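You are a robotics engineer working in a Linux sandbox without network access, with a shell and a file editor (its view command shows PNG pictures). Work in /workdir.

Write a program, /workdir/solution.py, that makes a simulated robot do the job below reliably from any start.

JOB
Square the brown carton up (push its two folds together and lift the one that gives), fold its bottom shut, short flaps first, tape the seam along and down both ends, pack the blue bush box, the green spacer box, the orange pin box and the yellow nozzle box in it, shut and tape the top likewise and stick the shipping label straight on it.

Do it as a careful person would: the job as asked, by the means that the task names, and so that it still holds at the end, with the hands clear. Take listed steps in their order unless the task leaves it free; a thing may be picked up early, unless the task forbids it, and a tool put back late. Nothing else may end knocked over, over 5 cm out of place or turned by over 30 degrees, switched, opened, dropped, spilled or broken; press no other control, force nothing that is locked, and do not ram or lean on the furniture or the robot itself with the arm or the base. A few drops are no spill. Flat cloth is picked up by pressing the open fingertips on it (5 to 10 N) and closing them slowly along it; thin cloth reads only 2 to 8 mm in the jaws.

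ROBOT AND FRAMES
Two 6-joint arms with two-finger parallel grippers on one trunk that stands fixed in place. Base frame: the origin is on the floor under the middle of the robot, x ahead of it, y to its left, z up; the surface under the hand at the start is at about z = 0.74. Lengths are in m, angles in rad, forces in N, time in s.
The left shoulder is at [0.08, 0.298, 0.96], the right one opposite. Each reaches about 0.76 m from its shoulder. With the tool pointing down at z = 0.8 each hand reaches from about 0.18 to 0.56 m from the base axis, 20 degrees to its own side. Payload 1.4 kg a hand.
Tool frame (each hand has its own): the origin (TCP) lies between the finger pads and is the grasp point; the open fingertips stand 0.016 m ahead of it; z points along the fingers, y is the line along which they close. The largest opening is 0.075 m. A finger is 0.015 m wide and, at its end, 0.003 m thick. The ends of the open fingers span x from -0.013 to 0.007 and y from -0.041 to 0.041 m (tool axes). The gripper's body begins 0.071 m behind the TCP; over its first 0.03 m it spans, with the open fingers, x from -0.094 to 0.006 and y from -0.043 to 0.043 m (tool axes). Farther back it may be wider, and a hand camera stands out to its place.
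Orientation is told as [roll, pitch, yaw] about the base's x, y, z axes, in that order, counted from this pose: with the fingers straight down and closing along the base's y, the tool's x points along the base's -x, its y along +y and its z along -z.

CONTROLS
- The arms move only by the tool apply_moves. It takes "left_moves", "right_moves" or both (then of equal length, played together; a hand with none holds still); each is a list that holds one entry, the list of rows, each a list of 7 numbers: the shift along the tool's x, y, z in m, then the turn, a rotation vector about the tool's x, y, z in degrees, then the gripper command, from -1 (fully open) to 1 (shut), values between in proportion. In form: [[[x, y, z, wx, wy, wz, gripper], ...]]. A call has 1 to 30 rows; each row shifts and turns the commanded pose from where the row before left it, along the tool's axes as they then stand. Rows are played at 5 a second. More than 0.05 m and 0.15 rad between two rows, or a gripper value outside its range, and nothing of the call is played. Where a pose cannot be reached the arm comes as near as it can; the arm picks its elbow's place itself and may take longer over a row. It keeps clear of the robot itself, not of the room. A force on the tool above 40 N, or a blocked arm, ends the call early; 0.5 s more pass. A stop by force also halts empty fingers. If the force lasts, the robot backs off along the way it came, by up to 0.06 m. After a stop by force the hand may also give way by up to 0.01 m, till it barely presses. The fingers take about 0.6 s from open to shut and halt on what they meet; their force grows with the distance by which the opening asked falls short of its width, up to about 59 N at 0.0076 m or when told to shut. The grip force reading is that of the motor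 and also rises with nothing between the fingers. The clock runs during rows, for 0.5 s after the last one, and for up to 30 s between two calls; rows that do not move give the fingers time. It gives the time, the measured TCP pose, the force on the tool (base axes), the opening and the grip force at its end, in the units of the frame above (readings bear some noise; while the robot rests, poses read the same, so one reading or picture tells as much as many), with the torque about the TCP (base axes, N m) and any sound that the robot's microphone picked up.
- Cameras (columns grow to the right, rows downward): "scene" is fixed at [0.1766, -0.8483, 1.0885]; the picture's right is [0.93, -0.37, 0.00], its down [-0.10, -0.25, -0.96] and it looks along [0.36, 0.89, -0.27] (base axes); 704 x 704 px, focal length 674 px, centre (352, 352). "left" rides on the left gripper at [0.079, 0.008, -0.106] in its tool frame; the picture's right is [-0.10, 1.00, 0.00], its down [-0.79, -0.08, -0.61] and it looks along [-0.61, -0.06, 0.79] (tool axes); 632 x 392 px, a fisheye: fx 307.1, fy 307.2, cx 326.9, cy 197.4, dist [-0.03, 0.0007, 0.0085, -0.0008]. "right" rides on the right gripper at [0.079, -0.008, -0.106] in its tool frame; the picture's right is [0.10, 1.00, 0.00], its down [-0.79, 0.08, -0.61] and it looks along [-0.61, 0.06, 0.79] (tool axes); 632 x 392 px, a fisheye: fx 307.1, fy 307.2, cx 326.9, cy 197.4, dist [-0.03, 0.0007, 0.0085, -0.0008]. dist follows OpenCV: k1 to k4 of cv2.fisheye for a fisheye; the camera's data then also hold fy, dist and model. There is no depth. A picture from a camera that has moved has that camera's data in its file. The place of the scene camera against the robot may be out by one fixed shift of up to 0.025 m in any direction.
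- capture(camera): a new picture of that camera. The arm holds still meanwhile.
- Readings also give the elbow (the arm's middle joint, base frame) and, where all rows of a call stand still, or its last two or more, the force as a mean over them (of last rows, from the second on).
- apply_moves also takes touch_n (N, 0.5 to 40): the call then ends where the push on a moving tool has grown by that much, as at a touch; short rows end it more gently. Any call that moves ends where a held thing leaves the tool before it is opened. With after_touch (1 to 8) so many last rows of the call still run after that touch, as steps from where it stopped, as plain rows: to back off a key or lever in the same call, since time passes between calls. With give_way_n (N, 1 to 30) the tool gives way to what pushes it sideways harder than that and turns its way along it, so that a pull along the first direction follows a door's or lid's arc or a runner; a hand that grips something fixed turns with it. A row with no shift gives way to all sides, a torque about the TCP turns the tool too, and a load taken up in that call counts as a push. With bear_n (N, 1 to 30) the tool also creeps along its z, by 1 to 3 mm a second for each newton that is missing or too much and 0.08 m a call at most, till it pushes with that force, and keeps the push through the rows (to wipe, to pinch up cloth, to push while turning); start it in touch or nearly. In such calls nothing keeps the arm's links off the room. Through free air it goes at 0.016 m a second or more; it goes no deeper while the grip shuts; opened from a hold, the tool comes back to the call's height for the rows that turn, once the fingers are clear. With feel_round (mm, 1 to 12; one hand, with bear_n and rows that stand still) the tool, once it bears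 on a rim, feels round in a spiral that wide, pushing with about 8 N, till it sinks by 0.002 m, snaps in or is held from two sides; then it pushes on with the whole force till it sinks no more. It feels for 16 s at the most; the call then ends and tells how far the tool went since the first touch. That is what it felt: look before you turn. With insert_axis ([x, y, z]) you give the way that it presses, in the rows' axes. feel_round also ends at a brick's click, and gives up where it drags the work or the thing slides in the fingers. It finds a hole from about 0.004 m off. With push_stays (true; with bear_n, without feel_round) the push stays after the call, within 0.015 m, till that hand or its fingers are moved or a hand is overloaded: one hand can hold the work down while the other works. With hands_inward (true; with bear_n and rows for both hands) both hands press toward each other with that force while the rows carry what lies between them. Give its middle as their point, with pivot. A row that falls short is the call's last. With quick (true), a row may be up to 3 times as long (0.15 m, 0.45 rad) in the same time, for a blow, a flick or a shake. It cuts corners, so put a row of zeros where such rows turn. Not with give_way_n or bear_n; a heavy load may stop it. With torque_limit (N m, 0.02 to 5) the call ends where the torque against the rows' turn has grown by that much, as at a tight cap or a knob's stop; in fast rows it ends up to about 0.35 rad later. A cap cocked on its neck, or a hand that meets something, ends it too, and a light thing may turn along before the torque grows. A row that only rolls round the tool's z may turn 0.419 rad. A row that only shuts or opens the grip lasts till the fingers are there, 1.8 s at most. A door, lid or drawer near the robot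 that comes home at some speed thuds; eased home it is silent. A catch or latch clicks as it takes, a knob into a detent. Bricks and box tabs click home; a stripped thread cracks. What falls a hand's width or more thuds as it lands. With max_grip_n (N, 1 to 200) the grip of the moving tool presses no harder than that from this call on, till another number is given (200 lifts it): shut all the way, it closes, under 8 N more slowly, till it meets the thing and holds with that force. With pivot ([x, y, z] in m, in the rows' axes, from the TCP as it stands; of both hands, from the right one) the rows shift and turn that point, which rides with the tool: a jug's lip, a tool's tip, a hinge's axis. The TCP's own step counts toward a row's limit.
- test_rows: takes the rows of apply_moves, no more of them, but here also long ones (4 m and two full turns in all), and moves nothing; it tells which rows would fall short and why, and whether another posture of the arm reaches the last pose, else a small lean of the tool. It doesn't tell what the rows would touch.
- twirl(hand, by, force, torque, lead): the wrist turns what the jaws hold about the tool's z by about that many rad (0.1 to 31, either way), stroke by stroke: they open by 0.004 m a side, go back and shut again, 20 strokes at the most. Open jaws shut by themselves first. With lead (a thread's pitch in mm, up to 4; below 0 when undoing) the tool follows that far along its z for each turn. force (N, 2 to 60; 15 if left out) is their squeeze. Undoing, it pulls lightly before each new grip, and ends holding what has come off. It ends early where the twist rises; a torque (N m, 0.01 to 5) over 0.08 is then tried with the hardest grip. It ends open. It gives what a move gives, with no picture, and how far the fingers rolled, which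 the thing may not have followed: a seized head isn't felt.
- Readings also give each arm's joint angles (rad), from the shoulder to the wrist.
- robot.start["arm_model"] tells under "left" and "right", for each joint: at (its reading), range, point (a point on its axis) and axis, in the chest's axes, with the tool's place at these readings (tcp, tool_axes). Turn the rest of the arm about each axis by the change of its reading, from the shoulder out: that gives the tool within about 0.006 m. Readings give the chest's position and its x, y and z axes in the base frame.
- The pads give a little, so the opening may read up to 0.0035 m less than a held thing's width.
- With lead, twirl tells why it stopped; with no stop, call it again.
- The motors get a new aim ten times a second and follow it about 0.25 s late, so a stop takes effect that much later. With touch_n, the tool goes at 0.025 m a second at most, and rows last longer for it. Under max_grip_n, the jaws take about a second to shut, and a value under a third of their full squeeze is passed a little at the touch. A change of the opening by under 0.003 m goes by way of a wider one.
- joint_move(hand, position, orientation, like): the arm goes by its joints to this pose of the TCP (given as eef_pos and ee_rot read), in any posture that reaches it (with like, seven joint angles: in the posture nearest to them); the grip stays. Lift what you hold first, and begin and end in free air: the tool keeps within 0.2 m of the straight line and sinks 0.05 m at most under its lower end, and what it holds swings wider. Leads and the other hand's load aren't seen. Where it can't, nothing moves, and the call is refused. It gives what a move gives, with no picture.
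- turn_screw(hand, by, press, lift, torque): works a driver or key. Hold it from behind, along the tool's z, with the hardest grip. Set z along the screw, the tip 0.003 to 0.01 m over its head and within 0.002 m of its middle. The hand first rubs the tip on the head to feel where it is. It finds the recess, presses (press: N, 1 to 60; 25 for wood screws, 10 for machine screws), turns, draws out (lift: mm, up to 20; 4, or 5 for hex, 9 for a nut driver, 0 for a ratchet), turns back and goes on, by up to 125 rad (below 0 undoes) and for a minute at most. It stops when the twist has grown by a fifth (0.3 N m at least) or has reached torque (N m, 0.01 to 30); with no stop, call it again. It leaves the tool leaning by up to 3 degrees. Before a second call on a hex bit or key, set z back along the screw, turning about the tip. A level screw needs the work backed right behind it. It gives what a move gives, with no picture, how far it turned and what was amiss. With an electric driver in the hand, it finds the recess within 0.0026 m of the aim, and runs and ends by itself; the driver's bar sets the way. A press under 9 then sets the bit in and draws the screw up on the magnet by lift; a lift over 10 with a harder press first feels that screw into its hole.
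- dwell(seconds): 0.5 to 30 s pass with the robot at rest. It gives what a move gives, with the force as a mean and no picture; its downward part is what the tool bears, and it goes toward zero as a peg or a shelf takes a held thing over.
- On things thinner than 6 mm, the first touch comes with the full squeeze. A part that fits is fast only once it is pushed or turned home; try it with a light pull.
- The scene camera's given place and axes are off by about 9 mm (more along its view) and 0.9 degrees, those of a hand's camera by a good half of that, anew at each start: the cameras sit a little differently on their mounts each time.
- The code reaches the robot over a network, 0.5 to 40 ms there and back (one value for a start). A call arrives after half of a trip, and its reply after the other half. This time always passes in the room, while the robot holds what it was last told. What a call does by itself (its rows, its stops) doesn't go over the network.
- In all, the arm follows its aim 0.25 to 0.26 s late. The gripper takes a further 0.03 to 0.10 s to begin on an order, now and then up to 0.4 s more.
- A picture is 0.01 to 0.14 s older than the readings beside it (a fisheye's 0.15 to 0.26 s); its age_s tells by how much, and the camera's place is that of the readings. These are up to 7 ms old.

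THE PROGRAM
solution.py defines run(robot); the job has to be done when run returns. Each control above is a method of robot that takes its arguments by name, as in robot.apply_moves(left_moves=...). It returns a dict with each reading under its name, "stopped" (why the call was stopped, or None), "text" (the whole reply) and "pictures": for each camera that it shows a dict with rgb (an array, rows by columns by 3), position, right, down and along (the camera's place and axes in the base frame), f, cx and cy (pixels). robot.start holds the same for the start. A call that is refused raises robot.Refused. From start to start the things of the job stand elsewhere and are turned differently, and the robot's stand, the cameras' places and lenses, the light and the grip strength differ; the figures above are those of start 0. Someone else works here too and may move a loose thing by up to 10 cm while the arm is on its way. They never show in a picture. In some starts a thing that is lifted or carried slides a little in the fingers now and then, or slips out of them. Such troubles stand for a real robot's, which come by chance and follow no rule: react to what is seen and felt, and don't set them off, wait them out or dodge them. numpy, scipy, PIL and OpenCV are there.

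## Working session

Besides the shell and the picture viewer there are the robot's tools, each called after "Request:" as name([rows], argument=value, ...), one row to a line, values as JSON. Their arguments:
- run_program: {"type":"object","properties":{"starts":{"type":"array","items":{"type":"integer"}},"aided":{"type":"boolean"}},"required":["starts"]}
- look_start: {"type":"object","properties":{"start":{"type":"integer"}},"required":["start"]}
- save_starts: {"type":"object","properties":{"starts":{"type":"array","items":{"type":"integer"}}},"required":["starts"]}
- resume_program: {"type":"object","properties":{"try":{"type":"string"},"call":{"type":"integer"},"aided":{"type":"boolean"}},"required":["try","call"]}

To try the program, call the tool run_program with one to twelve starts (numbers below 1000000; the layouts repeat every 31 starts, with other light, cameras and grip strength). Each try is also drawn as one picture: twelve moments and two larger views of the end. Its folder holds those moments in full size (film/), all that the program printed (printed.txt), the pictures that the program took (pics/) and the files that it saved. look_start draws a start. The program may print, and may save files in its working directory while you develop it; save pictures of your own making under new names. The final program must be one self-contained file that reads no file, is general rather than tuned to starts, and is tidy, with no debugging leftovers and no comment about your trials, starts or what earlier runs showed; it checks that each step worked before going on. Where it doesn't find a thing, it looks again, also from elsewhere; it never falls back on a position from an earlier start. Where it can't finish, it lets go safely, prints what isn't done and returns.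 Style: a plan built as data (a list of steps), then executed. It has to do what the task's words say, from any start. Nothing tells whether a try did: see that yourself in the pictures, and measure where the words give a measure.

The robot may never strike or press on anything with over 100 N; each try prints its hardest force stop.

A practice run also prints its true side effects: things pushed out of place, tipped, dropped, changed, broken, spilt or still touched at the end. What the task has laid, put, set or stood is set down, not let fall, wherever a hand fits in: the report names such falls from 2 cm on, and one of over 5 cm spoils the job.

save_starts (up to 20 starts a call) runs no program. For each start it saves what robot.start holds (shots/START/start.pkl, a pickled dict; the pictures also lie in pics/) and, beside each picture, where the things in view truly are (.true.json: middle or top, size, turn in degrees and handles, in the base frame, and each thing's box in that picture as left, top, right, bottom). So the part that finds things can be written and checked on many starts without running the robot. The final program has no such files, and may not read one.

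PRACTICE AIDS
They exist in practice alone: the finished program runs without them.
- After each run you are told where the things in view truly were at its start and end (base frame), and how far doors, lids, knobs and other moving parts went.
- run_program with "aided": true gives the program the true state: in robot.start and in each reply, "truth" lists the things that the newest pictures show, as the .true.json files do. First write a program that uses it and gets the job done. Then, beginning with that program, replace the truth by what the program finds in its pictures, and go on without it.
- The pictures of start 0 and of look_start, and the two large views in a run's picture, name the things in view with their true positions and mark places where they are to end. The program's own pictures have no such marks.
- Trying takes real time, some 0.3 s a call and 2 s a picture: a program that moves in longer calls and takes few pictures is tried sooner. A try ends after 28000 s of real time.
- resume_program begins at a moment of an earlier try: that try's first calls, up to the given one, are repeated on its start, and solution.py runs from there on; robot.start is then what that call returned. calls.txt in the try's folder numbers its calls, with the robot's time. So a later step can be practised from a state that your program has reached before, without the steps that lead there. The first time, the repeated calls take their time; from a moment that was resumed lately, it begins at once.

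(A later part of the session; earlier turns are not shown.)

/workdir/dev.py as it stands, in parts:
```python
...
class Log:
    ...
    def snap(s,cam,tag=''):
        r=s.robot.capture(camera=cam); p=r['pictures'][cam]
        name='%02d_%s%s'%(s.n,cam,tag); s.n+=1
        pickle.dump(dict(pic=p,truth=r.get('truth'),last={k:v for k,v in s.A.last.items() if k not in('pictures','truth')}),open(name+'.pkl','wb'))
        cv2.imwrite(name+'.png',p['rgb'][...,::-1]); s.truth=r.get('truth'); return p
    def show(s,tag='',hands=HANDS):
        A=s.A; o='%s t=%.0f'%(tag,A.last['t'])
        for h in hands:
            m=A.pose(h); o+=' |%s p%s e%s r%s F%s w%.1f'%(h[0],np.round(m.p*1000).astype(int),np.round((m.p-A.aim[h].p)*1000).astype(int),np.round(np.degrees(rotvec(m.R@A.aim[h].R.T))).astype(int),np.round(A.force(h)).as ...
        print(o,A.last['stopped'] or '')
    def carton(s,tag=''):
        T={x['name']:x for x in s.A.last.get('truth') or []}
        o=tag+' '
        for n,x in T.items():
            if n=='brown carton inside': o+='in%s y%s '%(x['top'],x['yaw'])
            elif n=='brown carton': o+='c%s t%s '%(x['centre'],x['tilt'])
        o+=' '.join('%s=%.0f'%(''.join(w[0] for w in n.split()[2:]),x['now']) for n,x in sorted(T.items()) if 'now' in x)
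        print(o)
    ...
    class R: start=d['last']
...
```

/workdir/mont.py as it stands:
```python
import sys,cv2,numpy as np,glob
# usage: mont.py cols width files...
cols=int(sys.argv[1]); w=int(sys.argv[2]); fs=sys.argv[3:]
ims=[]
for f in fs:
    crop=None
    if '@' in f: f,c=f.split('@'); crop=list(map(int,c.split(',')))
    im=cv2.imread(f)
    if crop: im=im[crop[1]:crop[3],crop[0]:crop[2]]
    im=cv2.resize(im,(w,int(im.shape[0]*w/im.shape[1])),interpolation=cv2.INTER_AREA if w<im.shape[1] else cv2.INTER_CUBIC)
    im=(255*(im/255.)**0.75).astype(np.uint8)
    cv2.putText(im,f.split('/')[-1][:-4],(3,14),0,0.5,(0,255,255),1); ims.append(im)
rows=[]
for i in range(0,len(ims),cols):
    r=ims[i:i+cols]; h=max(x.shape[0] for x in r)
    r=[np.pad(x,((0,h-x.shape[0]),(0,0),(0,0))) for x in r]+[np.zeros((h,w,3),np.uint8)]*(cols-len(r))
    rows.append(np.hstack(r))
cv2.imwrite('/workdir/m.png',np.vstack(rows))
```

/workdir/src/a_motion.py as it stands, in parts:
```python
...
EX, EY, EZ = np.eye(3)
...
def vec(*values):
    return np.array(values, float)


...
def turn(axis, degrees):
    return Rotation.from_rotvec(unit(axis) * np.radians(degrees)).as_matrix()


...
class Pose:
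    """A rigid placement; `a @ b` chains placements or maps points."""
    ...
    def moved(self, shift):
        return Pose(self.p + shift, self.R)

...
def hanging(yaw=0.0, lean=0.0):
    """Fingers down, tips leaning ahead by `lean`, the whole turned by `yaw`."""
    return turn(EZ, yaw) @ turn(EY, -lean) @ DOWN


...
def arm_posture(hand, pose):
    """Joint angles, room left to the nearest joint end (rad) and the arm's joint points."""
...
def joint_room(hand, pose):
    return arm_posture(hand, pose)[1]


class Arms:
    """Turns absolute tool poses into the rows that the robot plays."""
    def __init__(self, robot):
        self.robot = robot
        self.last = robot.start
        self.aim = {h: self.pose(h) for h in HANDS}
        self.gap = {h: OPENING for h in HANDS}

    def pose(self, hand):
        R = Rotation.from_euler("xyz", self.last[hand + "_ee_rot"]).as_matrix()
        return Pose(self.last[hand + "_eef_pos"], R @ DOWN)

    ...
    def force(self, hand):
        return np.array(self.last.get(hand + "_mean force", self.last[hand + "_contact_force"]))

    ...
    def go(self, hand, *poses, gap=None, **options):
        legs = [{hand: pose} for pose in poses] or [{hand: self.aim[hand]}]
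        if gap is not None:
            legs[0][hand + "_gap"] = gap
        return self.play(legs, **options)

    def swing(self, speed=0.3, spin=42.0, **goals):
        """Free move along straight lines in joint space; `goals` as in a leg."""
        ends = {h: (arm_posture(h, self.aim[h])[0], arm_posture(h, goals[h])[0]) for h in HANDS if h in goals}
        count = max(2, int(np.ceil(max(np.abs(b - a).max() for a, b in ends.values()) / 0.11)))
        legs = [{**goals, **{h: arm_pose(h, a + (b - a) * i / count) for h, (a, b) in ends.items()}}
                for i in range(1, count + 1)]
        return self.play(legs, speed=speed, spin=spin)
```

Request:
resume_program(try="009_start0", call=18, aided=true)

```text
start 0: the program ran to its end; ended at 53 s after 18 calls; force stops 0; side effects: none; picture: runs/011_start0/film.png
truly, at the start (base frame, m): brown carton middle [0.45, -0.045, 0.742], turned -90.0 degrees; blue bush box middle [0.367, 0.144, 0.759], turned -154.0 degrees; brown carton inside top [0.405, -0.045, 0.828], turned -90.0 degrees; green spacer box middle [0.307, 0.296, 0.757], turned -155.0 degrees; orange pin box middle [0.516, 0.154, 0.755], turned 67.0 degrees; yellow nozzle box middle [0.435, 0.281, 0.758], turned -174.0 degrees; shipping label middle [0.62, 0.205, 0.815], turned -90.0 degrees; brown carton front bottom flap middle [0.356, -0.045, 0.742], turned to 0.0 degrees (shut 90.0, open 0.0); brown carton left bottom flap middle [0.36, -0.01, 0.749], turned to 0.0 degrees (shut 90.0, open 0.0); brown carton back bottom flap middle [0.356, -0.215, 0.752], turned to 0.0 degrees (shut 90.0, open 0.0); brown carton left wall middle [0.45, -0.01, 0.749], turned to 2.0 degrees (shut 90.0, open 0.0); brown carton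 right bottom flap middle [0.36, -0.25, 0.745], turned to -0.0 degrees (shut 90.0, open 0.0); brown carton back wall middle [0.45, -0.215, 0.752], turned to 178.0 degrees (shut 90.0, open 0.0); notes bin middle [0.52, 0.415, 0.802], turned -90.0 degrees; brown carton right wall middle [0.45, -0.25, 0.745], turned to 2.0 degrees (shut 90.0, open 0.0); brown carton left top flap middle [0.54, -0.01, 0.749], turned to 0.0 degrees (shut 90.0, open 0.0)
truly, at the end (base frame, m): brown carton middle [0.445, -0.072, 0.742], turned -92.0 degrees; blue bush box middle [0.367, 0.144, 0.759], turned -154.0 degrees; green spacer box middle [0.307, 0.296, 0.757], turned -155.0 degrees; orange pin box middle [0.516, 0.154, 0.755], turned 67.0 degrees; yellow nozzle box middle [0.435, 0.281, 0.758], turned -174.0 degrees; shipping label middle [0.62, 0.205, 0.815], turned -90.0 degrees; brown carton back wall middle [0.444, -0.113, 0.91], turned to 104.0 degrees (shut 90.0, open 0.0); brown carton back bottom flap middle [0.35, -0.109, 0.91], turned to 0.0 degrees (shut 90.0, open 0.0); brown carton back top flap middle [0.537, -0.117, 0.91], turned to 0.0 degrees (shut 90.0, open 0.0); brown carton left wall middle [0.449, 0.029, 0.827], turned to 76.0 degrees (shut 90.0, open 0.0); brown carton left bottom flap middle [0.36, 0.033, 0.827], turned to 0.0 degrees (shut 90.0, open 0.0); brown carton left top flap middle [0.539, 0.025, 0.826], turned to 1.1 degrees (shut 90.0, open 0.0); brown carton right wall middle [0.439, -0.214, 0.826], turned to 76.0 degrees (shut 90.0, open 0.0); brown carton right bottom flap middle [0.35, -0.21, 0.826], turned to -0.0 degrees (shut 90.0, open 0.0); brown carton front bottom flap middle [0.352, -0.068, 0.742], turned to 0.2 degrees (shut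 90.0, open 0.0); brown carton right top flap middle [0.529, -0.218, 0.826], turned to 0.0 degrees (shut 90.0, open 0.0)
truly, parts that move: brown carton front bottom flap turns from 90 (shut) to 0 (open) degrees: 0 at the start, 0 to 0.2 on the way, 0.2 at the end; brown carton left bottom flap turns from 90 (shut) to 0 (open) degrees: 0 at the start, 0 to 0 on the way, 0 at the end; brown carton back bottom flap turns from 90 (shut) to 0 (open) degrees: 0 at the start, 0 to 0 on the way, 0 at the end; brown carton left wall turns from 90 (shut) to 0 (open) degrees: 2 at the start, 2 to 135.1 on the way, 76 at the end; brown carton right bottom flap turns from 90 (shut) to 0 (open) degrees: -0 at the start, -0 to -0 on the way, -0 at the end; brown carton back wall turns from 90 (shut) to 0 (open) degrees: 178 at the start, 45 to 178 on the way, 104 at the end; brown carton right wall turns from 90 (shut) to 0 (open) degrees: 2 at the start, 2 to 135.1 on the way, 76 at the end; brown carton left top flap turns from 90 (shut) to 0 (open) degrees: 0 at the start, 0 to 1.1 on the way, 1.1 at the end
 t=23 |l p[424 233 949] e[ 1  0 -5] r[-2 -1  1] F[-4 -1 -1] w75.0 |r p[ 424 -148  945] e[-2 11  6] r[4 1 0] F[ 2  2 19] w73.7 
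 c[0.448, -0.061, 0.742] t0 bbf=0 btf=0 bw=83 fbf=0 lbf=0 ltf=1 lw=97 rbf=-0 rtf=0 rw=97
108.1 t=24 |r p[ 424 -118  939] e[-1 11  2] r[4 0 1] F[ 2  3 16] w73.7 
130.6 t=25 |r p[ 423 -103  908] e[ -2  -4 -21] r[-2  0  1] F[-1  2  3] w74.7 
135.0 t=26 |r p[421 -83 897] e[ -4 -12 -19] r[-4  0  1] F[ 2 -8 21] w74.4 
135.1 t=27 |r p[420 -52 890] e[-5 -6 -8] r[0 1 0] F[ 0 -9 30] w73.8 
watch right wall [0.5, 0.5, 0.5, 0.5, 1, 1, 2, 2, 4, 8] [90.5, 76.6, 76.0, 76.0, 76.0, 76.0, 76.0, 76.0, 76.0, 76.0, 76.0]
 c[0.445, -0.072, 0.742] t0 in[0.401, -0.07, 0.828] y-92.0 bbf=0 btf=0 bw=104 fbf=0 lbf=0 ltf=1 lw=76 rbf=-0 rw=76
```

```bash
cd /workdir; sed -i 's/self.gap = {h: OPENING for h in HANDS}/self.gap = {h: self.width(h) for h in HANDS}/' src/a_motion.py; cat > t1.py <<'E'
from dev import *
# gun frame: x to roller, z roll axis
def grasp(g): return Pose([.035,0,-.008],hanging(0,g))
ROL=vec(.235,-.033,0)
def gun(p,heading,tilt):
    # travel along heading; gun x down, -y = travel; tilt>0: handle leans ahead (towards travel)
    t=turn(EZ,heading)@EX; R=np.column_stack([-EZ,-t,np.cross(EZ,t)]); R=turn(np.cross(EZ,t),tilt)@R
    return Pose(p-R@ROL,R)
for g in (0,20,40,55):
  for top in (.845,.93):
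    best=[]
    for cx,cy in [(.38,-.1),(.45,-.1),(.38,-.2),(.45,-.2),(.38,0),(.45,0)]:
      for hd in range(-180,180,20):
        t=turn(EZ,hd)@EX; c=vec(cx,cy,top)
        rng=[]
        for p in (c-.135*t-.02*EZ,c+.012*EZ,c+.135*t-.02*EZ):
            ok=[a for a in range(-90,91,10) if joint_room('right',gun(p,hd,a)@grasp(g))>.05]
            rng.append((min(ok),max(ok)) if ok else None)
        if all(rng): best.append((min(-rng[0][0]+30,rng[2][1]),cx,cy,hd,rng))
    best.sort(reverse=True); print(g,top)
    for b in best[:3]: print('   ',b)
E
python3 t1.py
cat > solution.py <<'E'
import sys; sys.path.insert(0,'/workdir')
from dev import *
def run(robot):
    A=Arms(robot); L=Log(robot,A)
    G=Pose([.385,-.489,.769],turn(EZ,10)); gr=Pose([.035,0,-.008],hanging(0,30))
    def gs(): print([(x['centre'],x['yaw'],x['tilt'],x['handles']) for x in A.last['truth'] if 'gun' in x['name']])
    A.swing(right=(G@gr).moved([0,0,.1]),right_gap=.05); L.snap('right')
    A.go('right',G@gr,speed=.1); L.snap('right')
    A.go('right',gap=0); L.show('',['right']); gs()
    A.go('right',(G@gr).moved([0,0,.12]),speed=.1); L.show('',['right']); gs(); L.snap('right')
    G2=Pose([.25,-.4,.95],turn(EZ,-60)); A.go('right',G2@gr); L.show('',['right']); gs(); L.snap('scene')
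    G2=Pose([.2,-.42,.97],turn(EZ,-30)@turn(EX,65)); A.go('right',G2@gr); L.show('',['right']); gs(); L.snap('scene')
    G2=Pose([.3,-.4,.97],turn(EZ,-110)); A.go('right',G2@gr); L.show('',['right']); gs(); L.snap('scene');L.snap('right')
E
```

```text
0 0.845
    (70, 0.45, 0, 140, [(-90, -70), (-80, 70), (70, 70)])
    (-40, 0.45, 0, 100, [(70, 70), (70, 90), (70, 90)])
    (-70, 0.45, 0, -180, [(70, 80), (-90, -70), (-90, -70)])
0 0.93
    (90, 0.45, 0, 140, [(-90, 90), (-90, 90), (-70, 90)])
    (90, 0.45, 0, 120, [(-90, 90), (-80, 90), (70, 90)])
    (90, 0.45, -0.1, 120, [(-90, 80), (-80, 90), (70, 90)])
20 0.845
    (90, 0.45, 0, 140, [(-90, 70), (-90, 80), (80, 90)])
    (90, 0.45, 0, 120, [(-90, 80), (80, 90), (80, 90)])
    (90, 0.45, -0.1, 120, [(-90, -80), (-80, 80), (80, 90)])
20 0.93
    (90, 0.45, 0, 140, [(-90, 90), (-90, 90), (-80, 90)])
    (90, 0.45, 0, 120, [(-90, 90), (-80, 90), (-70, 90)])
    (90, 0.45, -0.1, 120, [(-90, 80), (-90, 90), (-70, 90)])
40 0.845
    (30, 0.38, -0.2, 160, [(0, 60), (-20, 50), (-40, 90)])
    (20, 0.38, -0.2, -180, [(10, 70), (0, 90), (-10, 70)])
    (10, 0.45, -0.1, -180, [(20, 70), (0, 60), (-20, 50)])
40 0.93
    (10, 0.45, 0, -180, [(20, 80), (50, 80), (70, 70)])
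    (10, 0.45, -0.1, -180, [(20, 80), (10, 70), (-10, 60)])
    (10, 0.38, -0.1, -180, [(10, 80), (0, 70), (-10, 10)])
55 0.845
    (30, 0.38, -0.2, 160, [(0, 60), (-10, 20), (-30, 90)])
    (20, 0.45, -0.2, 160, [(10, 70), (0, 60), (-20, 90)])
    (20, 0.38, -0.2, -180, [(10, 60), (10, 90), (-10, 30)])
55 0.93
    (0, 0.45, -0.1, -160, [(30, 80), (30, 80), (20, 90)])
    (0, 0.45, -0.1, -180, [(30, 80), (20, 70), (0, 20)])
    (0, 0.45, -0.2, -180, [(30, 80), (20, 70), (20, 50)])
```

Request:
run_program(starts=[0], aided=true)

```text
start 0: the program ran to its end; ended at 16 s after 14 calls; force stops 0; side effects: pk gun is still touched; picture: runs/012_start0/film.png
truly, at the start (base frame, m): brown carton middle [0.45, -0.045, 0.742], turned -90.0 degrees; blue bush box middle [0.367, 0.144, 0.759], turned -154.0 degrees; brown carton inside top [0.405, -0.045, 0.828], turned -90.0 degrees; green spacer box middle [0.307, 0.296, 0.757], turned -155.0 degrees; orange pin box middle [0.516, 0.154, 0.755], turned 67.0 degrees; yellow nozzle box middle [0.435, 0.281, 0.758], turned -174.0 degrees; shipping label middle [0.62, 0.205, 0.815], turned -90.0 degrees; brown carton front bottom flap middle [0.356, -0.045, 0.742], turned to 0.0 degrees (shut 90.0, open 0.0); brown carton left bottom flap middle [0.36, -0.01, 0.749], turned to 0.0 degrees (shut 90.0, open 0.0); brown carton back bottom flap middle [0.356, -0.215, 0.752], turned to 0.0 degrees (shut 90.0, open 0.0); brown carton left wall middle [0.45, -0.01, 0.749], turned to 2.0 degrees (shut 90.0, open 0.0); brown carton right bottom flap middle [0.36, -0.25, 0.745], turned to -0.0 degrees (shut 90.0, open 0.0); brown carton back wall middle [0.45, -0.215, 0.752], turned to 178.0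 degrees (shut 90.0, open 0.0); notes bin middle [0.52, 0.415, 0.802], turned -90.0 degrees; brown carton right wall middle [0.45, -0.25, 0.745], turned to 2.0 degrees (shut 90.0, open 0.0); brown carton left top flap middle [0.54, -0.01, 0.749], turned to 0.0 degrees (shut 90.0, open 0.0)
truly, at the end (base frame, m): brown carton middle [0.45, -0.045, 0.742], turned -90.0 degrees; blue bush box middle [0.367, 0.144, 0.759], turned -154.0 degrees; brown carton inside top [0.405, -0.045, 0.828], turned -90.0 degrees; green spacer box middle [0.307, 0.296, 0.757], turned -155.0 degrees; orange pin box middle [0.516, 0.154, 0.755], turned 67.0 degrees; yellow nozzle box middle [0.435, 0.281, 0.758], turned -174.0 degrees; shipping label middle [0.62, 0.205, 0.815], turned -90.0 degrees; red tape gun middle [0.281, -0.489, 0.958], turned -111.0 degrees; notes bin middle [0.52, 0.415, 0.802], turned -90.0 degrees; brown carton right bottom flap middle [0.36, -0.25, 0.745], turned to -0.0 degrees (shut 90.0, open 0.0); brown carton back bottom flap middle [0.356, -0.215, 0.752], turned to 0.0 degrees (shut 90.0, open 0.0); brown carton right wall middle [0.45, -0.25, 0.745], turned to 2.0 degrees (shut 90.0, open 0.0); small parcel tape roll middle [0.4, -0.66, 0.764], turned -90.0 degrees; brown carton back wall middle [0.45, -0.215, 0.752], turned to 178.0 degrees (shut 90.0, open 0.0); label feeder middle [0.646, 0.205, 0.777], turned -90.0 degrees; brown carton left bottom flap middle [0.36, -0.01, 0.749], turned to 0.0 degrees (shut 90.0, open 0.0)
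truly, parts that move: brown carton front bottom flap turns from 90 (shut) to 0 (open) degrees: 0 at the start, 0 to 0 on the way, 0 at the end; brown carton left bottom flap turns from 90 (shut) to 0 (open) degrees: 0 at the start, 0 to 0 on the way, 0 at the end; brown carton back bottom flap turns from 90 (shut) to 0 (open) degrees: 0 at the start, 0 to 0 on the way, 0 at the end; brown carton left wall turns from 90 (shut) to 0 (open) degrees: 2 at the start, 2 to 2 on the way, 2 at the end; brown carton right bottom flap turns from 90 (shut) to 0 (open) degrees: -0 at the start, -0 to -0 on the way, -0 at the end; brown carton back wall turns from 90 (shut) to 0 (open) degrees: 178 at the start, 178 to 178 on the way, 178 at the end; brown carton right wall turns from 90 (shut) to 0 (open) degrees: 2 at the start, 2 to 2 on the way, 2 at the end; brown carton left top flap turns from 90 (shut) to 0 (open) degrees: 0 at the start, 0 to 0 on the way, 0 at the end
 t=6 |r p[ 419 -482  761] e[0 1 0] r[0 0 0] F[-2  1  1] w21.8 
[([0.475, -0.457, 0.769], 10.0, 0, [[0.386, -0.49, 0.769]])]
 t=8 |r p[ 410 -482  875] e[-9  1 -6] r[0 3 0] F[-1  1 -5] w21.8 
[([0.466, -0.457, 0.879], 9.0, 3, [[0.376, -0.489, 0.883]])]
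 t=10 |r p[ 258 -423  938] e[-9  7 -4] r[2 3 1] F[ 1 -1 -6] w21.8 
[([0.303, -0.469, 0.939], -60.0, 4, [[0.241, -0.396, 0.946]])]
 t=12 |r p[ 228 -431  959] e[-6  0 -8] r[-1  3  2] F[ 0  2 -4] w21.8 
[([0.279, -0.462, 0.974], -28.0, 63, [[0.193, -0.426, 0.961]])]
 t=16 |r p[ 286 -425  959] e[-2  8 -3] r[3 0 0] F[-2  1 -6] w21.8 
[([0.281, -0.489, 0.958], -111.0, 6, [[0.298, -0.396, 0.967]])]
```

```bash
cd /workdir/runs/012_start0; python3 ../../mont.py 2 800 02_right.png 03_scene.png@0,150,704,600 04_scene.png@0,150,704,600 05_scene.png@0,150,704,600; cat calls.txt | head -8
```

```text
1 3.0 s apply_moves
2 3.0 s capture
3 4.6 s apply_moves
4 4.6 s capture
5 5.7 s apply_moves
6 7.5 s apply_moves
7 7.5 s capture
8 9.9 s apply_moves
```

View /workdir/m.png

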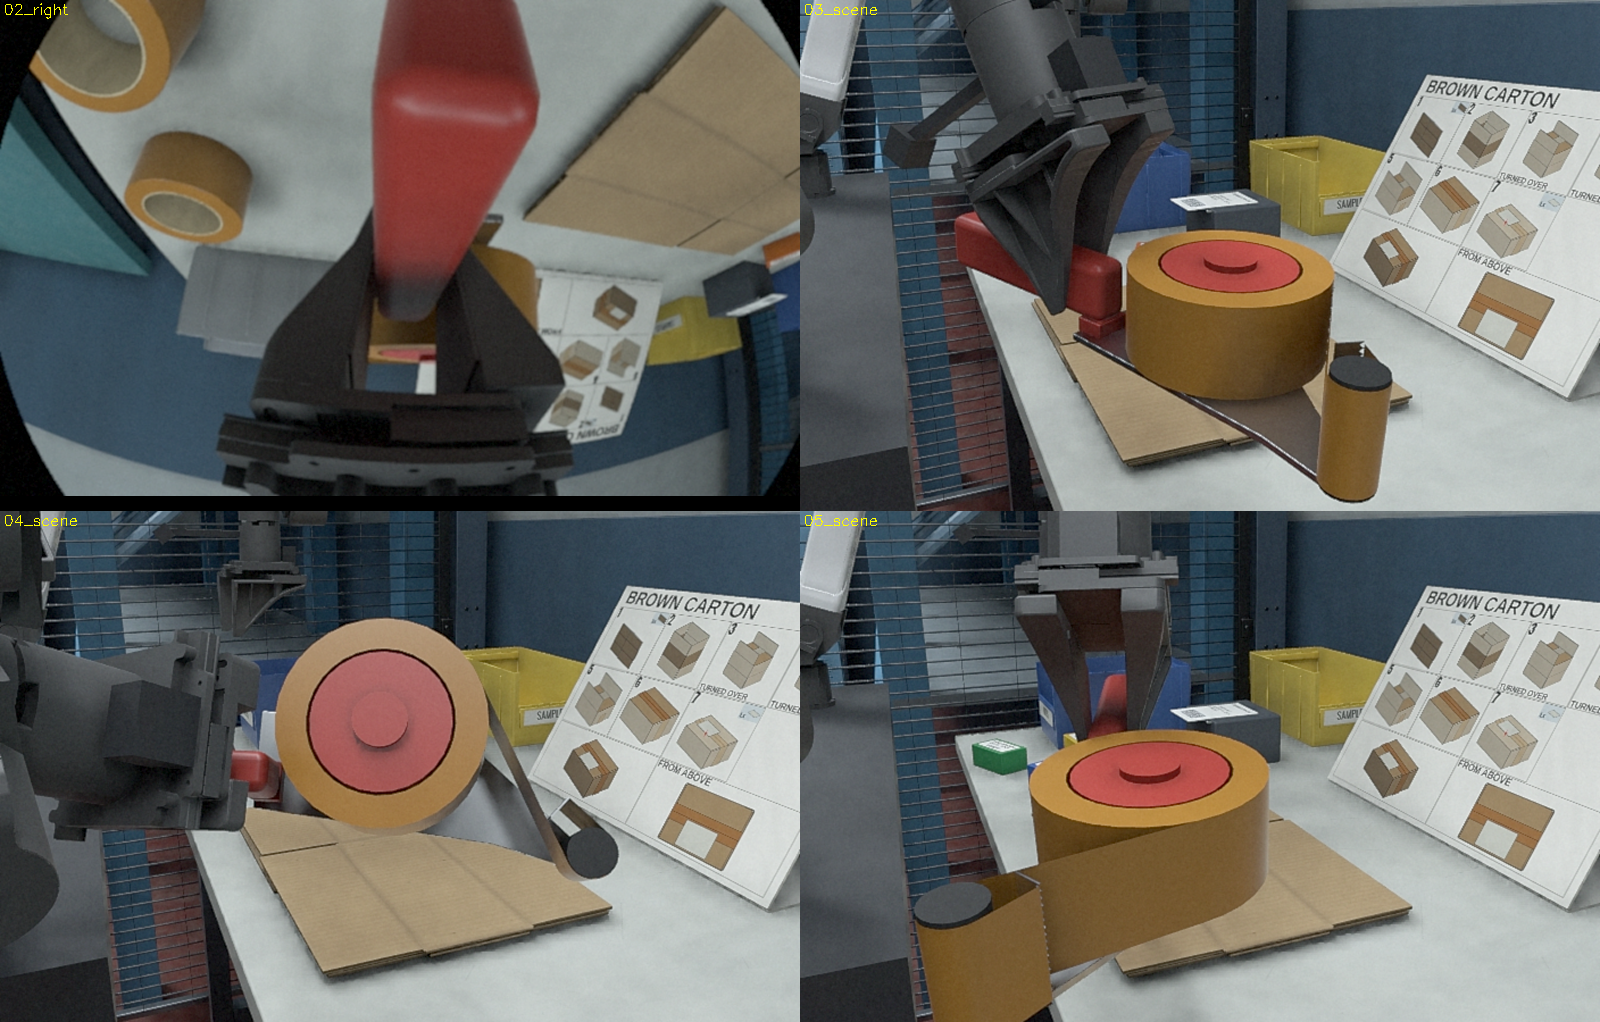

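```bash
cd /workdir; cat > solution.py <<'E'
import sys; sys.path.insert(0,'/workdir')
from dev import *
ROL=vec(.235,-.033,0)
def gun(p,heading,tilt):
    t=turn(EZ,heading)@EX; R=np.column_stack([-EZ,-t,np.cross(EZ,t)]); R=turn(np.cross(EZ,t),tilt)@R
    return Pose(vec(*p)-R@ROL,R)
gr=Pose([.035,0,-.008],hanging(0,30))
def run(robot):
    A=Arms(robot); L=Log(robot,A); A.gap['right']=0
    A.aim['right']=(Pose([.385,-.489,.769],turn(EZ,10))@gr).moved([0,0,.12])
    def gs(t=''): 
        L.show(t,['right']); print('    roller',(A.pose('right')@gr.inv())@ROL,A.last['right_wrist_torque'],[(x['centre'],x['handles']) for x in A.last['truth'] if 'gun' in x['name']])
    Y=-.40
    A.go('right',A.aim['right'].moved([-.05,0.05,.13]))
    A.swing(right=gun([.45,Y,.80],180,20)@gr); gs(); L.snap('scene')
    A.go('right',gun([.45,Y,.745],180,20)@gr,speed=.05); gs('down'); L.snap('scene')
    for x in (.42,.39,.36):
        A.go('right',gun([x,Y,.745],180,20)@gr,speed=.05); gs('roll')
    L.snap('scene')
    for x in (.33,.30):
        A.go('right',gun([x,Y,.79],180,20)@gr,speed=.05); gs('air')
    L.snap('scene')
    A.go('right',gun([.21,Y,.79],180,0)@gr,speed=.05); gs('air');L.snap('scene')
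    A.go('right',gun([.21,Y,.74],180,-5)@gr,speed=.05); gs('air');L.snap('scene')
    A.go('right',gun([.21,Y,.69],180,-10)@gr,speed=.05); gs('air');L.snap('scene')
    A.go('right',gun([.21,Y,.665],180,-10)@gr,speed=.05); gs('air');L.snap('scene')
    A.go('right',gun([.21,Y,.85],180,10)@gr,speed=.1); gs('air');L.snap('scene')
if __name__=='__main__':
    for p,t in [([.45,-.4,.8],20),([.3,-.4,.79],20),([.21,-.4,.79],0),([.21,-.4,.665],-10),([.21,-.4,.85],10)]: P=gun(p,180,t)@gr;print(P.p,arm_posture('right',P)[:2])
E
python3 solution.py
```

```text
[ 0.413 -0.392  0.999] (array([-0.653,  0.87 ,  1.068,  1.898,  0.657,  0.363]), np.float64(-0.361528969883844))
[ 0.263 -0.392  0.989] (array([-0.943,  0.52 ,  1.751,  1.778,  0.867,  0.071]), np.float64(-0.24153122190881215))
[ 0.243 -0.392  0.99 ] (array([-0.954,  0.517,  1.752,  1.827,  1.046,  0.341]), np.float64(-0.29105168351569666))
[ 0.277 -0.392  0.856] (array([-0.854,  0.903,  1.707,  1.496,  1.043,  0.537]), np.float64(0.03989153779830046))
[ 0.208 -0.392  1.053] (array([-1.074,  0.356,  1.731,  2.026,  1.06 ,  0.122]), np.float64(-0.49000319447306007))
```

```bash
cd /workdir; sed -i 's/Y=-.40/Y=-.13; A.swing(left=Pose([.45,0.03,.80],hanging(-30,20)),left_gap=0); A.go("left",Pose([.45,0.03,.755],hanging(-30,20)),speed=.06)/; s/,-.4,/,-.13,/g; s/\[.21,/[.22,/g' solution.py; python3 solution.py
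```

```text
[ 0.413 -0.122  0.999] (array([0.036, 0.23 , 2.022, 0.485, 0.537, 1.636]), np.float64(0.422902460475981))
[ 0.263 -0.122  0.989] (array([ 0.064, -0.355,  2.614,  0.434,  0.548,  1.686]), np.float64(0.3728386527462364))
[ 0.253 -0.122  0.99 ] (array([ 0.062, -0.239,  2.492,  0.782,  0.527,  1.694]), np.float64(0.36469078822684553))
[ 0.287 -0.122  0.856] (array([0.051, 0.428, 2.493, 0.307, 0.517, 1.672]), np.float64(0.3866050584776006))
[ 0.218 -0.122  1.053] (array([ 0.08 , -0.575,  2.441,  0.97 ,  0.543,  1.723]), np.float64(0.33572720014918844))
```

Request:
resume_program(try="012_start0", call=7, aided=true)

```text
start 0: the program ran to its end; ended at 34 s after 24 calls; force stops 0; side effects: pk carton left is still touched; pk gun is still touched; picture: runs/013_start0/film.png
truly, at the start (base frame, m): brown carton middle [0.45, -0.045, 0.742], turned -90.0 degrees; blue bush box middle [0.367, 0.144, 0.759], turned -154.0 degrees; brown carton inside top [0.405, -0.045, 0.828], turned -90.0 degrees; green spacer box middle [0.307, 0.296, 0.757], turned -155.0 degrees; orange pin box middle [0.516, 0.154, 0.755], turned 67.0 degrees; yellow nozzle box middle [0.435, 0.281, 0.758], turned -174.0 degrees; shipping label middle [0.62, 0.205, 0.815], turned -90.0 degrees; brown carton front bottom flap middle [0.356, -0.045, 0.742], turned to 0.0 degrees (shut 90.0, open 0.0); brown carton left bottom flap middle [0.36, -0.01, 0.749], turned to 0.0 degrees (shut 90.0, open 0.0); brown carton back bottom flap middle [0.356, -0.215, 0.752], turned to 0.0 degrees (shut 90.0, open 0.0); brown carton left wall middle [0.45, -0.01, 0.749], turned to 2.0 degrees (shut 90.0, open 0.0); brown carton right bottom flap middle [0.36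, -0.25, 0.745], turned to -0.0 degrees (shut 90.0, open 0.0); brown carton back wall middle [0.45, -0.215, 0.752], turned to 178.0 degrees (shut 90.0, open 0.0); notes bin middle [0.52, 0.415, 0.802], turned -90.0 degrees; brown carton right wall middle [0.45, -0.25, 0.745], turned to 2.0 degrees (shut 90.0, open 0.0); brown carton left top flap middle [0.54, -0.01, 0.749], turned to 0.0 degrees (shut 90.0, open 0.0)
truly, at the end (base frame, m): brown carton middle [0.45, -0.045, 0.742], turned -90.0 degrees; blue bush box middle [0.367, 0.144, 0.759], turned -154.0 degrees; brown carton inside top [0.406, -0.045, 0.828], turned -90.0 degrees; green spacer box middle [0.307, 0.296, 0.757], turned -155.0 degrees; orange pin box middle [0.516, 0.154, 0.755], turned 67.0 degrees; yellow nozzle box middle [0.435, 0.281, 0.758], turned -174.0 degrees; shipping label middle [0.62, 0.205, 0.815], turned -90.0 degrees; brown carton left wall middle [0.45, -0.01, 0.748], turned to 2.0 degrees (shut 90.0, open 0.0); red tape gun middle [0.24, -0.132, 0.989], turned -7.0 degrees; brown carton left top flap middle [0.54, -0.01, 0.748], turned to 0.0 degrees (shut 90.0, open 0.0); brown carton left bottom flap middle [0.36, -0.01, 0.748], turned to 0.0 degrees (shut 90.0, open 0.0); brown carton front top flap middle [0.544, -0.045, 0.742], turned to 0.0 degrees (shut 90.0, open 0.0); brown carton front bottom flap middle [0.356, -0.045, 0.742], turned to 0.1 degrees (shut 90.0, open 0.0); brown carton back wall middle [0.45, -0.215, 0.752], turned to 178.0 degrees (shut 90.0, open 0.0); label feeder middle [0.646, 0.205, 0.777], turned -90.0 degrees; brown carton back top flap middle [0.544, -0.215, 0.752], turned to 0.0 degrees (shut 90.0, open 0.0)
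truly, parts that move: brown carton front bottom flap turns from 90 (shut) to 0 (open) degrees: 0 at the start, 0 to 0.1 on the way, 0.1 at the end; brown carton left bottom flap turns from 90 (shut) to 0 (open) degrees: 0 at the start, 0 to 0 on the way, 0 at the end; brown carton back bottom flap turns from 90 (shut) to 0 (open) degrees: 0 at the start, 0 to 0.4 on the way, 0.4 at the end; brown carton left wall turns from 90 (shut) to 0 (open) degrees: 2 at the start, 2 to 2 on the way, 2 at the end; brown carton right bottom flap turns from 90 (shut) to 0 (open) degrees: -0 at the start, -0.1 to -0 on the way, -0.1 at the end; brown carton back wall turns from 90 (shut) to 0 (open) degrees: 178 at the start, 178 to 178 on the way, 178 at the end; brown carton right wall turns from 90 (shut) to 0 (open) degrees: 2 at the start, 2 to 2 on the way, 2 at the end; brown carton left top flap turns from 90 (shut) to 0 (open) degrees: 0 at the start, 0 to 0 on the way, 0 at the end
 t=17 |r p[ 411 -125  988] e[ -1  -3 -11] r[-3  3 -1] F[ 0  0 -3] w21.8 
    roller [ 0.439 -0.143  0.788] [-0.02, 0.21, 0.01] [([0.443, -0.135, 0.94], [[0.398, -0.133, 1.024]])]
down t=19 |r p[ 414 -119  958] e[ 2  3 14] r[ 3 -3  1] F[0 0 7] w21.8 
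    roller [ 0.46  -0.118  0.76 ] [-0.26, -0.15, -0.07] [([0.451, -0.122, 0.916], [[0.398, -0.131, 0.994]])]
roll t=20 |r p[ 386 -120  957] e[ 3  2 12] r[ 2 -4  2] F[1 1 4] w21.8 
    roller [ 0.438 -0.119  0.761] [0.05, -0.35, 0.03] [([0.424, -0.123, 0.915], [[0.369, -0.131, 0.992]])]
roll t=21 |r p[ 356 -120  956] e[ 4  2 12] r[ 2 -5  2] F[2 0 5] w21.8 
    roller [ 0.411 -0.12   0.761] [-0.01, -0.41, -0.01] [([0.395, -0.123, 0.915], [[0.339, -0.131, 0.991]])]
roll t=22 |r p[ 327 -120  956] e[ 4  2 12] r[ 2 -5  2] F[3 0 4] w21.8 
    roller [ 0.382 -0.12   0.76 ] [0.01, -0.43, -0.01] [([0.366, -0.123, 0.915], [[0.309, -0.131, 0.991]])]
air t=24 |r p[ 292 -123  980] e[ 0 -1 -9] r[-2  2 -1] F[ 0  0 -6] w21.8 
    roller [ 0.321 -0.14   0.78 ] [0.08, 0.14, 0.03] [([0.325, -0.132, 0.932], [[0.279, -0.131, 1.015]])]
air t=25 |r p[ 263 -125  981] e[ 0 -3 -9] r[-2  2 -1] F[ 2  0 -4] w21.8 
    roller [ 0.292 -0.141  0.78 ] [0.04, 0.15, -0.07] [([0.295, -0.133, 0.932], [[0.249, -0.132, 1.015]])]
air t=26 |r p[ 252 -125  980] e[ -1  -3 -10] r[-3  1  0] F[-2  1 -5] w21.8 
    roller [ 0.214 -0.143  0.782] [0.02, 0.06, 0.02] [([0.266, -0.133, 0.922], [[0.249, -0.131, 1.016]])]
air t=28 |r p[ 269 -124  928] e[-1 -2 -9] r[-3  1  0] F[-1  1 -4] w21.8 
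    roller [ 0.214 -0.142  0.733] [0.04, 0.09, 0.0] [([0.278, -0.132, 0.869], [[0.27, -0.13, 0.963]])]
air t=30 |r p[ 281 -118  897] e[-7  4 16] r[ 4  6 -1] F[-3 -2 12] w21.8 
    roller [ 0.193 -0.111  0.715] [-0.48, 0.69, 0.02] [([0.279, -0.119, 0.839], [[0.288, -0.129, 0.933]])]
air t=31 |r p[ 286 -116  896] e[-1  6 40] r[12  7 -2] F[-2 -1 18] w21.8 
    roller [ 0.199 -0.082  0.717] [-0.05, 0.8, 0.04] [([0.285, -0.107, 0.841], [[0.294, -0.132, 0.933]])]
air t=34 |r p[ 217 -124 1043] e[-1 -2 -9] r[-3  2 -1] F[ 0 -1 -6] w21.8 
    roller [ 0.213 -0.141  0.841] [0.04, 0.09, 0.02] [([0.24, -0.132, 0.989], [[0.209, -0.13, 1.079]])]
```

```bash
cd /workdir/runs/013_start0; python3 ../../mont.py 3 600 0[1-6]_scene.png@90,270,490,570 2>/dev/null || python3 ../../mont.py 3 600 $(for f in 0[1-6]_scene.png; do echo $f@90,270,490,570; done); cat calls.txt | tr '\n' ';' | sed 's/apply_moves/m/g'
```

```text
1 3.0 s m;2 3.0 s capture;3 4.6 s m;4 4.6 s capture;5 5.7 s m;6 7.5 s m;7 7.5 s capture;8 9.4 s m;9 10.8 s m;10 12.1 s m;11 16.9 s m;12 16.9 s capture;13 18.7 s m;14 18.7 s capture;15 19.9 s m;16 21.0 s m;17 22.1 s m;18 22.2 s capture;19 23.9 s m;20 25.1 s m;21 25.1 s capture;22 26.3 s m;23 26.3 s capture;24 28.1 s m;25 28.1 s capture;26 29.9 s m;27 29.9 s capture;28 31.1 s m;29 31.1 s capture;30 33.9 s m;31 33.9 s capture;
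```

View /workdir/m.png

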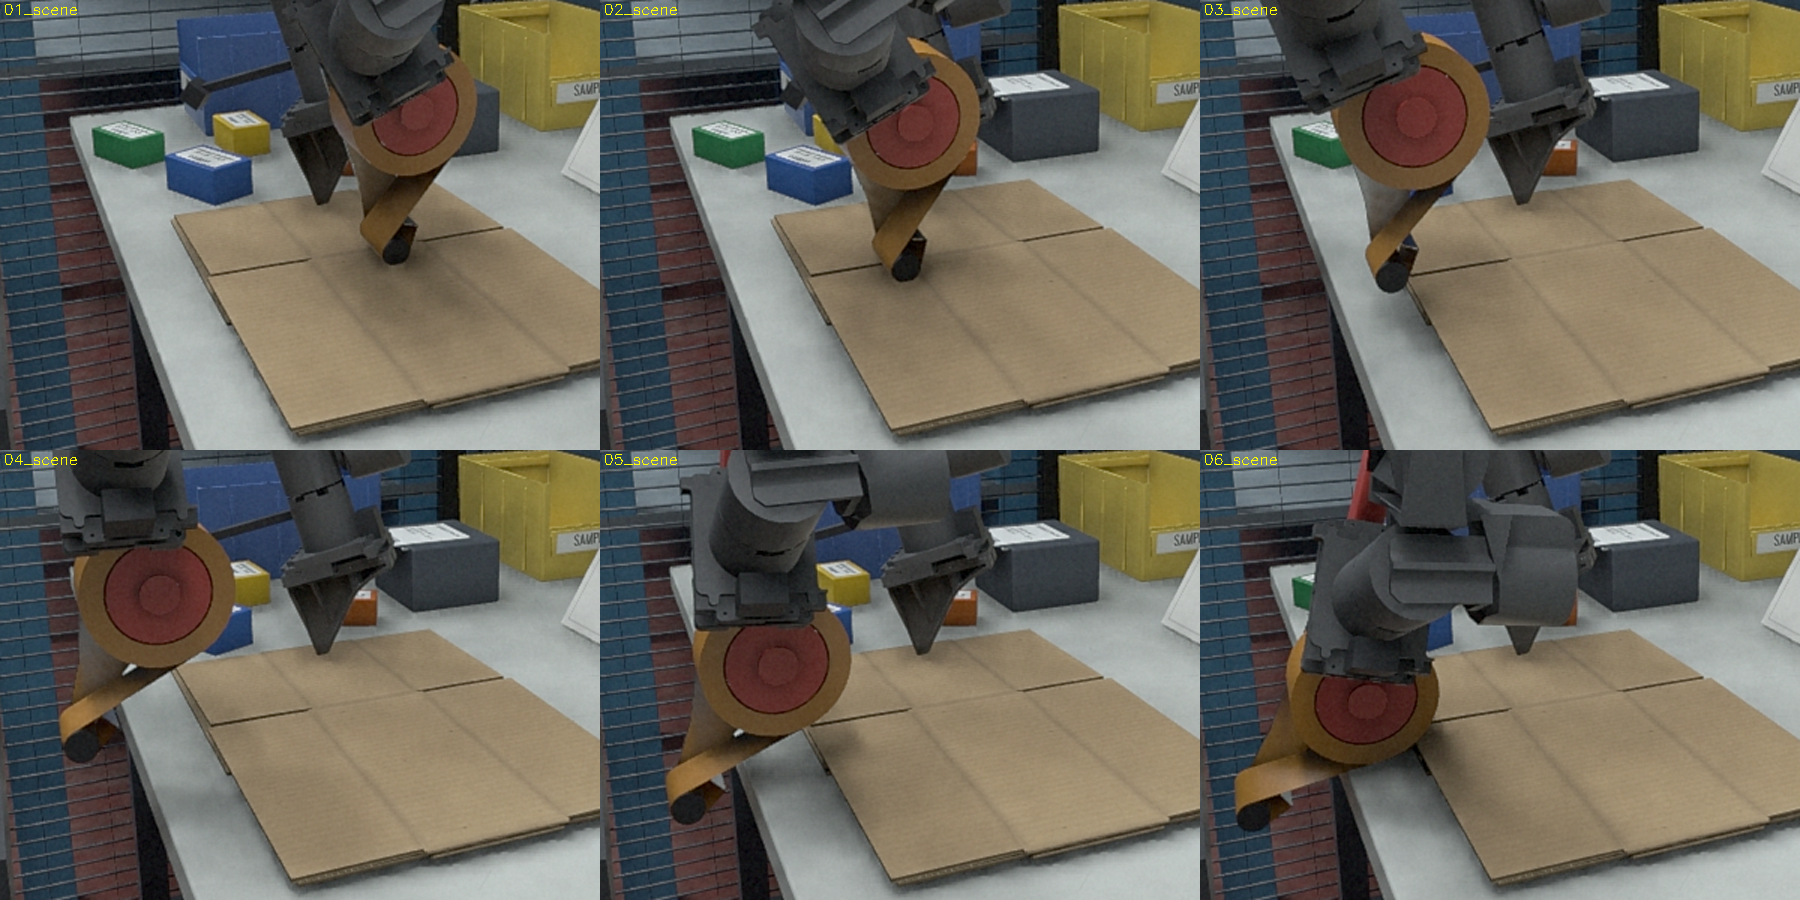

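```bash
cd /workdir; cat > solution.py <<'E'
import sys; sys.path.insert(0,'/workdir')
from dev import *
ROL=vec(.235,-.033,0)
def gun(p,heading,tilt,side=0):
    t=turn(EZ,heading)@EX; R=np.column_stack([-EZ,-t,np.cross(EZ,t)]); R=turn(t,side)@turn(np.cross(EZ,t),tilt)@R
    return Pose(vec(*p)-R@ROL,R)
gr=Pose([.035,0,-.008],hanging(0,30))
def run(robot):
    A=Arms(robot); L=Log(robot,A); A.gap['right']=0
    Y=-.13
    A.aim['right']=gun([.45,Y,.80],180,20)@gr
    def gs(t=''): 
        x=[x for x in A.last['truth'] if 'gun' in x['name']][0]; d=np.array(x['centre'])-x['handles'][0]
        print(t,'roller',(A.pose('right')@gr.inv())@ROL,A.force('right'),'side %.1f tilt %.1f'%(np.degrees(np.arctan2(d[1],-d[2])),np.degrees(np.arctan2(d[0],-d[2]))-10.4),x['tilt'],x['yaw'])
    A.go('right',gun([.49,Y,.80],180,20,4)@gr,speed=.1)
    for tilt in (20,-15,-40):
        A.go('right',gun([.47,Y,.80],180,tilt,4)@gr,speed=.1)
        A.go('right',gun([.47,Y,.745],180,tilt,4)@gr,speed=.05); gs('down')
        A.last=robot.dwell(seconds=1)
        A.go('right',gun([.44,Y,.745],180,tilt,5)@gr,speed=.03); gs('roll')
        A.go('right',gun([.41,Y,.735],180,tilt,7)@gr,speed=.03); gs('roll')
        A.go('right',gun([.37,Y,.80],180,tilt,4)@gr,speed=.05); gs('air')
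        L.snap('scene')
if __name__=='__main__':
    for t in (20,-15,-40): P=gun([.47,-.13,.8],180,t)@gr;print(P.p,arm_posture('right',P)[:2])
E
python3 solution.py; sed -i 's/(20,-15,-40):$/(20,-10):/' solution.py
```

```text
[ 0.433 -0.122  0.999] (array([0.034, 0.3  , 1.93 , 0.51 , 0.536, 1.633]), np.float64(0.42647815695506797))
[ 0.554 -0.122  0.985] (array([0.024, 1.298, 0.24 , 1.825, 0.518, 1.617]), np.float64(-0.28922428110629306))
[ 0.624 -0.122  0.932] (array([0.02 , 1.467, 0.24 , 2.105, 0.511, 1.602]), np.float64(-1.8433281654285236))
```

Request:
resume_program(try="013_start0", call=12, aided=true)

```text
start 0: the program ran to its end; ended at 40 s after 15 calls; force stops 0; side effects: pk carton left is still touched; pk gun is still touched; picture: runs/014_start0/film.png
truly, at the start (base frame, m): brown carton middle [0.45, -0.045, 0.742], turned -90.0 degrees; blue bush box middle [0.367, 0.144, 0.759], turned -154.0 degrees; brown carton inside top [0.405, -0.045, 0.828], turned -90.0 degrees; green spacer box middle [0.307, 0.296, 0.757], turned -155.0 degrees; orange pin box middle [0.516, 0.154, 0.755], turned 67.0 degrees; yellow nozzle box middle [0.435, 0.281, 0.758], turned -174.0 degrees; shipping label middle [0.62, 0.205, 0.815], turned -90.0 degrees; brown carton front bottom flap middle [0.356, -0.045, 0.742], turned to 0.0 degrees (shut 90.0, open 0.0); brown carton left bottom flap middle [0.36, -0.01, 0.749], turned to 0.0 degrees (shut 90.0, open 0.0); brown carton back bottom flap middle [0.356, -0.215, 0.752], turned to 0.0 degrees (shut 90.0, open 0.0); brown carton left wall middle [0.45, -0.01, 0.749], turned to 2.0 degrees (shut 90.0, open 0.0); brown carton right bottom flap middle [0.36, -0.25, 0.745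], turned to -0.0 degrees (shut 90.0, open 0.0); brown carton back wall middle [0.45, -0.215, 0.752], turned to 178.0 degrees (shut 90.0, open 0.0); notes bin middle [0.52, 0.415, 0.802], turned -90.0 degrees; brown carton right wall middle [0.45, -0.25, 0.745], turned to 2.0 degrees (shut 90.0, open 0.0); brown carton left top flap middle [0.54, -0.01, 0.749], turned to 0.0 degrees (shut 90.0, open 0.0)
truly, at the end (base frame, m): brown carton middle [0.45, -0.045, 0.742], turned -90.0 degrees; blue bush box middle [0.367, 0.144, 0.759], turned -154.0 degrees; brown carton inside top [0.406, -0.045, 0.828], turned -90.0 degrees; green spacer box middle [0.307, 0.296, 0.757], turned -155.0 degrees; orange pin box middle [0.516, 0.154, 0.755], turned 67.0 degrees; yellow nozzle box middle [0.435, 0.281, 0.758], turned -174.0 degrees; shipping label middle [0.62, 0.205, 0.815], turned -90.0 degrees; brown carton left wall middle [0.45, -0.01, 0.748], turned to 2.0 degrees (shut 90.0, open 0.0); red tape gun middle [0.442, -0.122, 0.92], turned -157.0 degrees; brown carton left top flap middle [0.54, -0.01, 0.748], turned to 0.0 degrees (shut 90.0, open 0.0); brown carton left bottom flap middle [0.36, -0.01, 0.748], turned to 0.1 degrees (shut 90.0, open 0.0); brown carton front top flap middle [0.544, -0.045, 0.742], turned to 0.1 degrees (shut 90.0, open 0.0); brown carton front bottom flap middle [0.356, -0.045, 0.742], turned to 0.1 degrees (shut 90.0, open 0.0); brown carton back wall middle [0.45, -0.215, 0.752], turned to 178.0 degrees (shut 90.0, open 0.0); label feeder middle [0.646, 0.205, 0.777], turned -90.0 degrees; brown carton back bottom flap middle [0.356, -0.215, 0.751], turned to 0.4 degrees (shut 90.0, open 0.0)
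truly, parts that move: brown carton front bottom flap turns from 90 (shut) to 0 (open) degrees: 0 at the start, 0 to 0.1 on the way, 0.1 at the end; brown carton left bottom flap turns from 90 (shut) to 0 (open) degrees: 0 at the start, 0 to 0.1 on the way, 0.1 at the end; brown carton back bottom flap turns from 90 (shut) to 0 (open) degrees: 0 at the start, 0 to 0.4 on the way, 0.4 at the end; brown carton left wall turns from 90 (shut) to 0 (open) degrees: 2 at the start, 2 to 2 on the way, 2 at the end; brown carton right bottom flap turns from 90 (shut) to 0 (open) degrees: -0 at the start, -0 to -0 on the way, -0 at the end; brown carton back wall turns from 90 (shut) to 0 (open) degrees: 178 at the start, 178 to 178 on the way, 178 at the end; brown carton right wall turns from 90 (shut) to 0 (open) degrees: 2 at the start, 2 to 2 on the way, 2 at the end; brown carton left top flap turns from 90 (shut) to 0 (open) degrees: 0 at the start, 0 to 0 on the way, 0 at the end
down roller [ 0.482 -0.117  0.76 ] [0.2 0.1 7.3] side 2.2 tilt 23.5 91 4.0
roll roller [ 0.463 -0.116  0.76 ] [ 1.7 -1.4  4.8] side 0.7 tilt 25.6 90 2.0
roll roller [ 0.446 -0.111  0.759] [ 2.6 -0.2  5. ] side 0.8 tilt 29.5 89 0.0
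air roller [ 0.358 -0.14   0.79 ] [ 1.2 -0.2 -5.3] side -4.1 tilt 18.1 86 -13.0
down roller [ 0.452 -0.115  0.764] [ 5.  -0.8  6.6] side 1.2 tilt -14.0 91 174.0
roll roller [ 0.423 -0.111  0.763] [ 5.4 -1.3  5.5] side 1.8 tilt -14.7 91 172.0
roll roller [ 0.385 -0.105  0.762] [ 5.1 -1.8  7.8] side 0.6 tilt -17.0 91 175.0
air roller [ 0.368 -0.139  0.791] [-3.9  1.7 -3.5] side -4.8 tilt -9.8 85 -157.0
```

```bash
cd /workdir; cat > v.sh <<'E'
#!/bin/bash
# v.sh cols width crop glob... (latest run)
d=$(ls -d /workdir/runs/* | tail -1); [ -n "$RUN" ] && d=$(ls -d /workdir/runs/$RUN*); cd $d
c=$1; w=$2; crop=$3; shift 3; fs=""
for g in "$@"; do for f in $g; do if [[ $f == *scene* && $crop != - ]]; then fs="$fs $f@$crop"; else fs="$fs $f"; fi; done; done
python3 /workdir/mont.py $c $w $fs
E
chmod +x v.sh; ./v.sh 2 600 140,270,540,570 '*scene.png'
```

```text
(no output)
```

View /workdir/m.png

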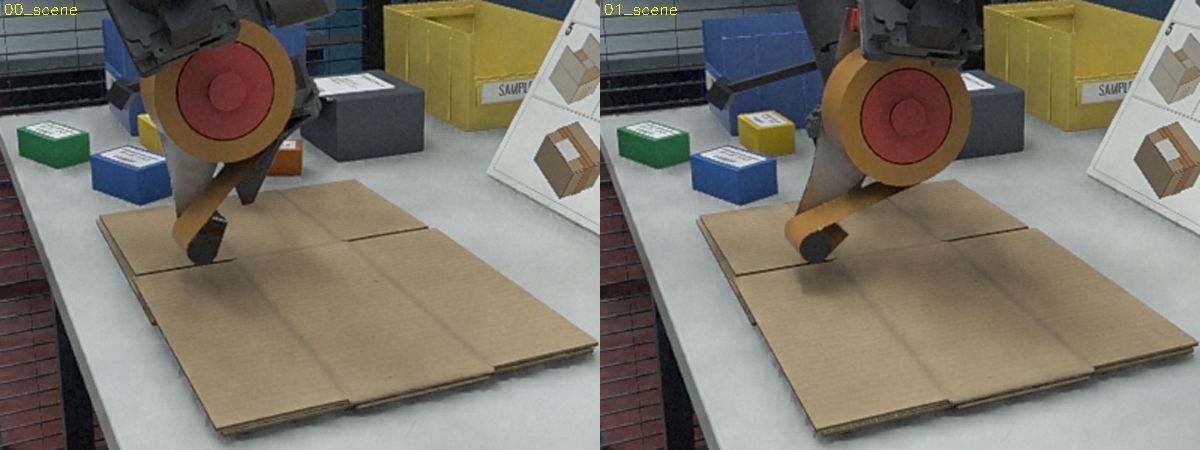

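```bash
cd /workdir; python3 - <<'E'
s=open('solution.py').read()
i=s.index("    A.go('right',gun([.49"); j=s.index("if __name__")
s=s[:i]+'''    A.go('left',A.aim['left'].moved([0,0,.1]),A.aim['left'].moved([-.05,.22,.2]))
    Y=-.012
    for tilt,z in ((30,.745),(65,.725)):
        A.go('right',gun([.46,Y,.81],180,tilt,3)@gr,speed=.1)
        A.go('right',gun([.46,Y,z],180,tilt,3)@gr,speed=.05); gs('down')
        A.last=robot.dwell(seconds=1)
        A.go('right',gun([.43,Y,z],180,tilt,4)@gr,speed=.03); gs('roll')
        A.go('right',gun([.39,Y,z],180,tilt,4)@gr,speed=.03); gs('roll');L.snap('scene')
        A.go('right',gun([.35,Y,.81],180,tilt,3)@gr,speed=.05); gs('air')
        L.snap('scene'); L.carton()
'''
open('solution.py','w').write(s)
E
```

```text
(no output)
```

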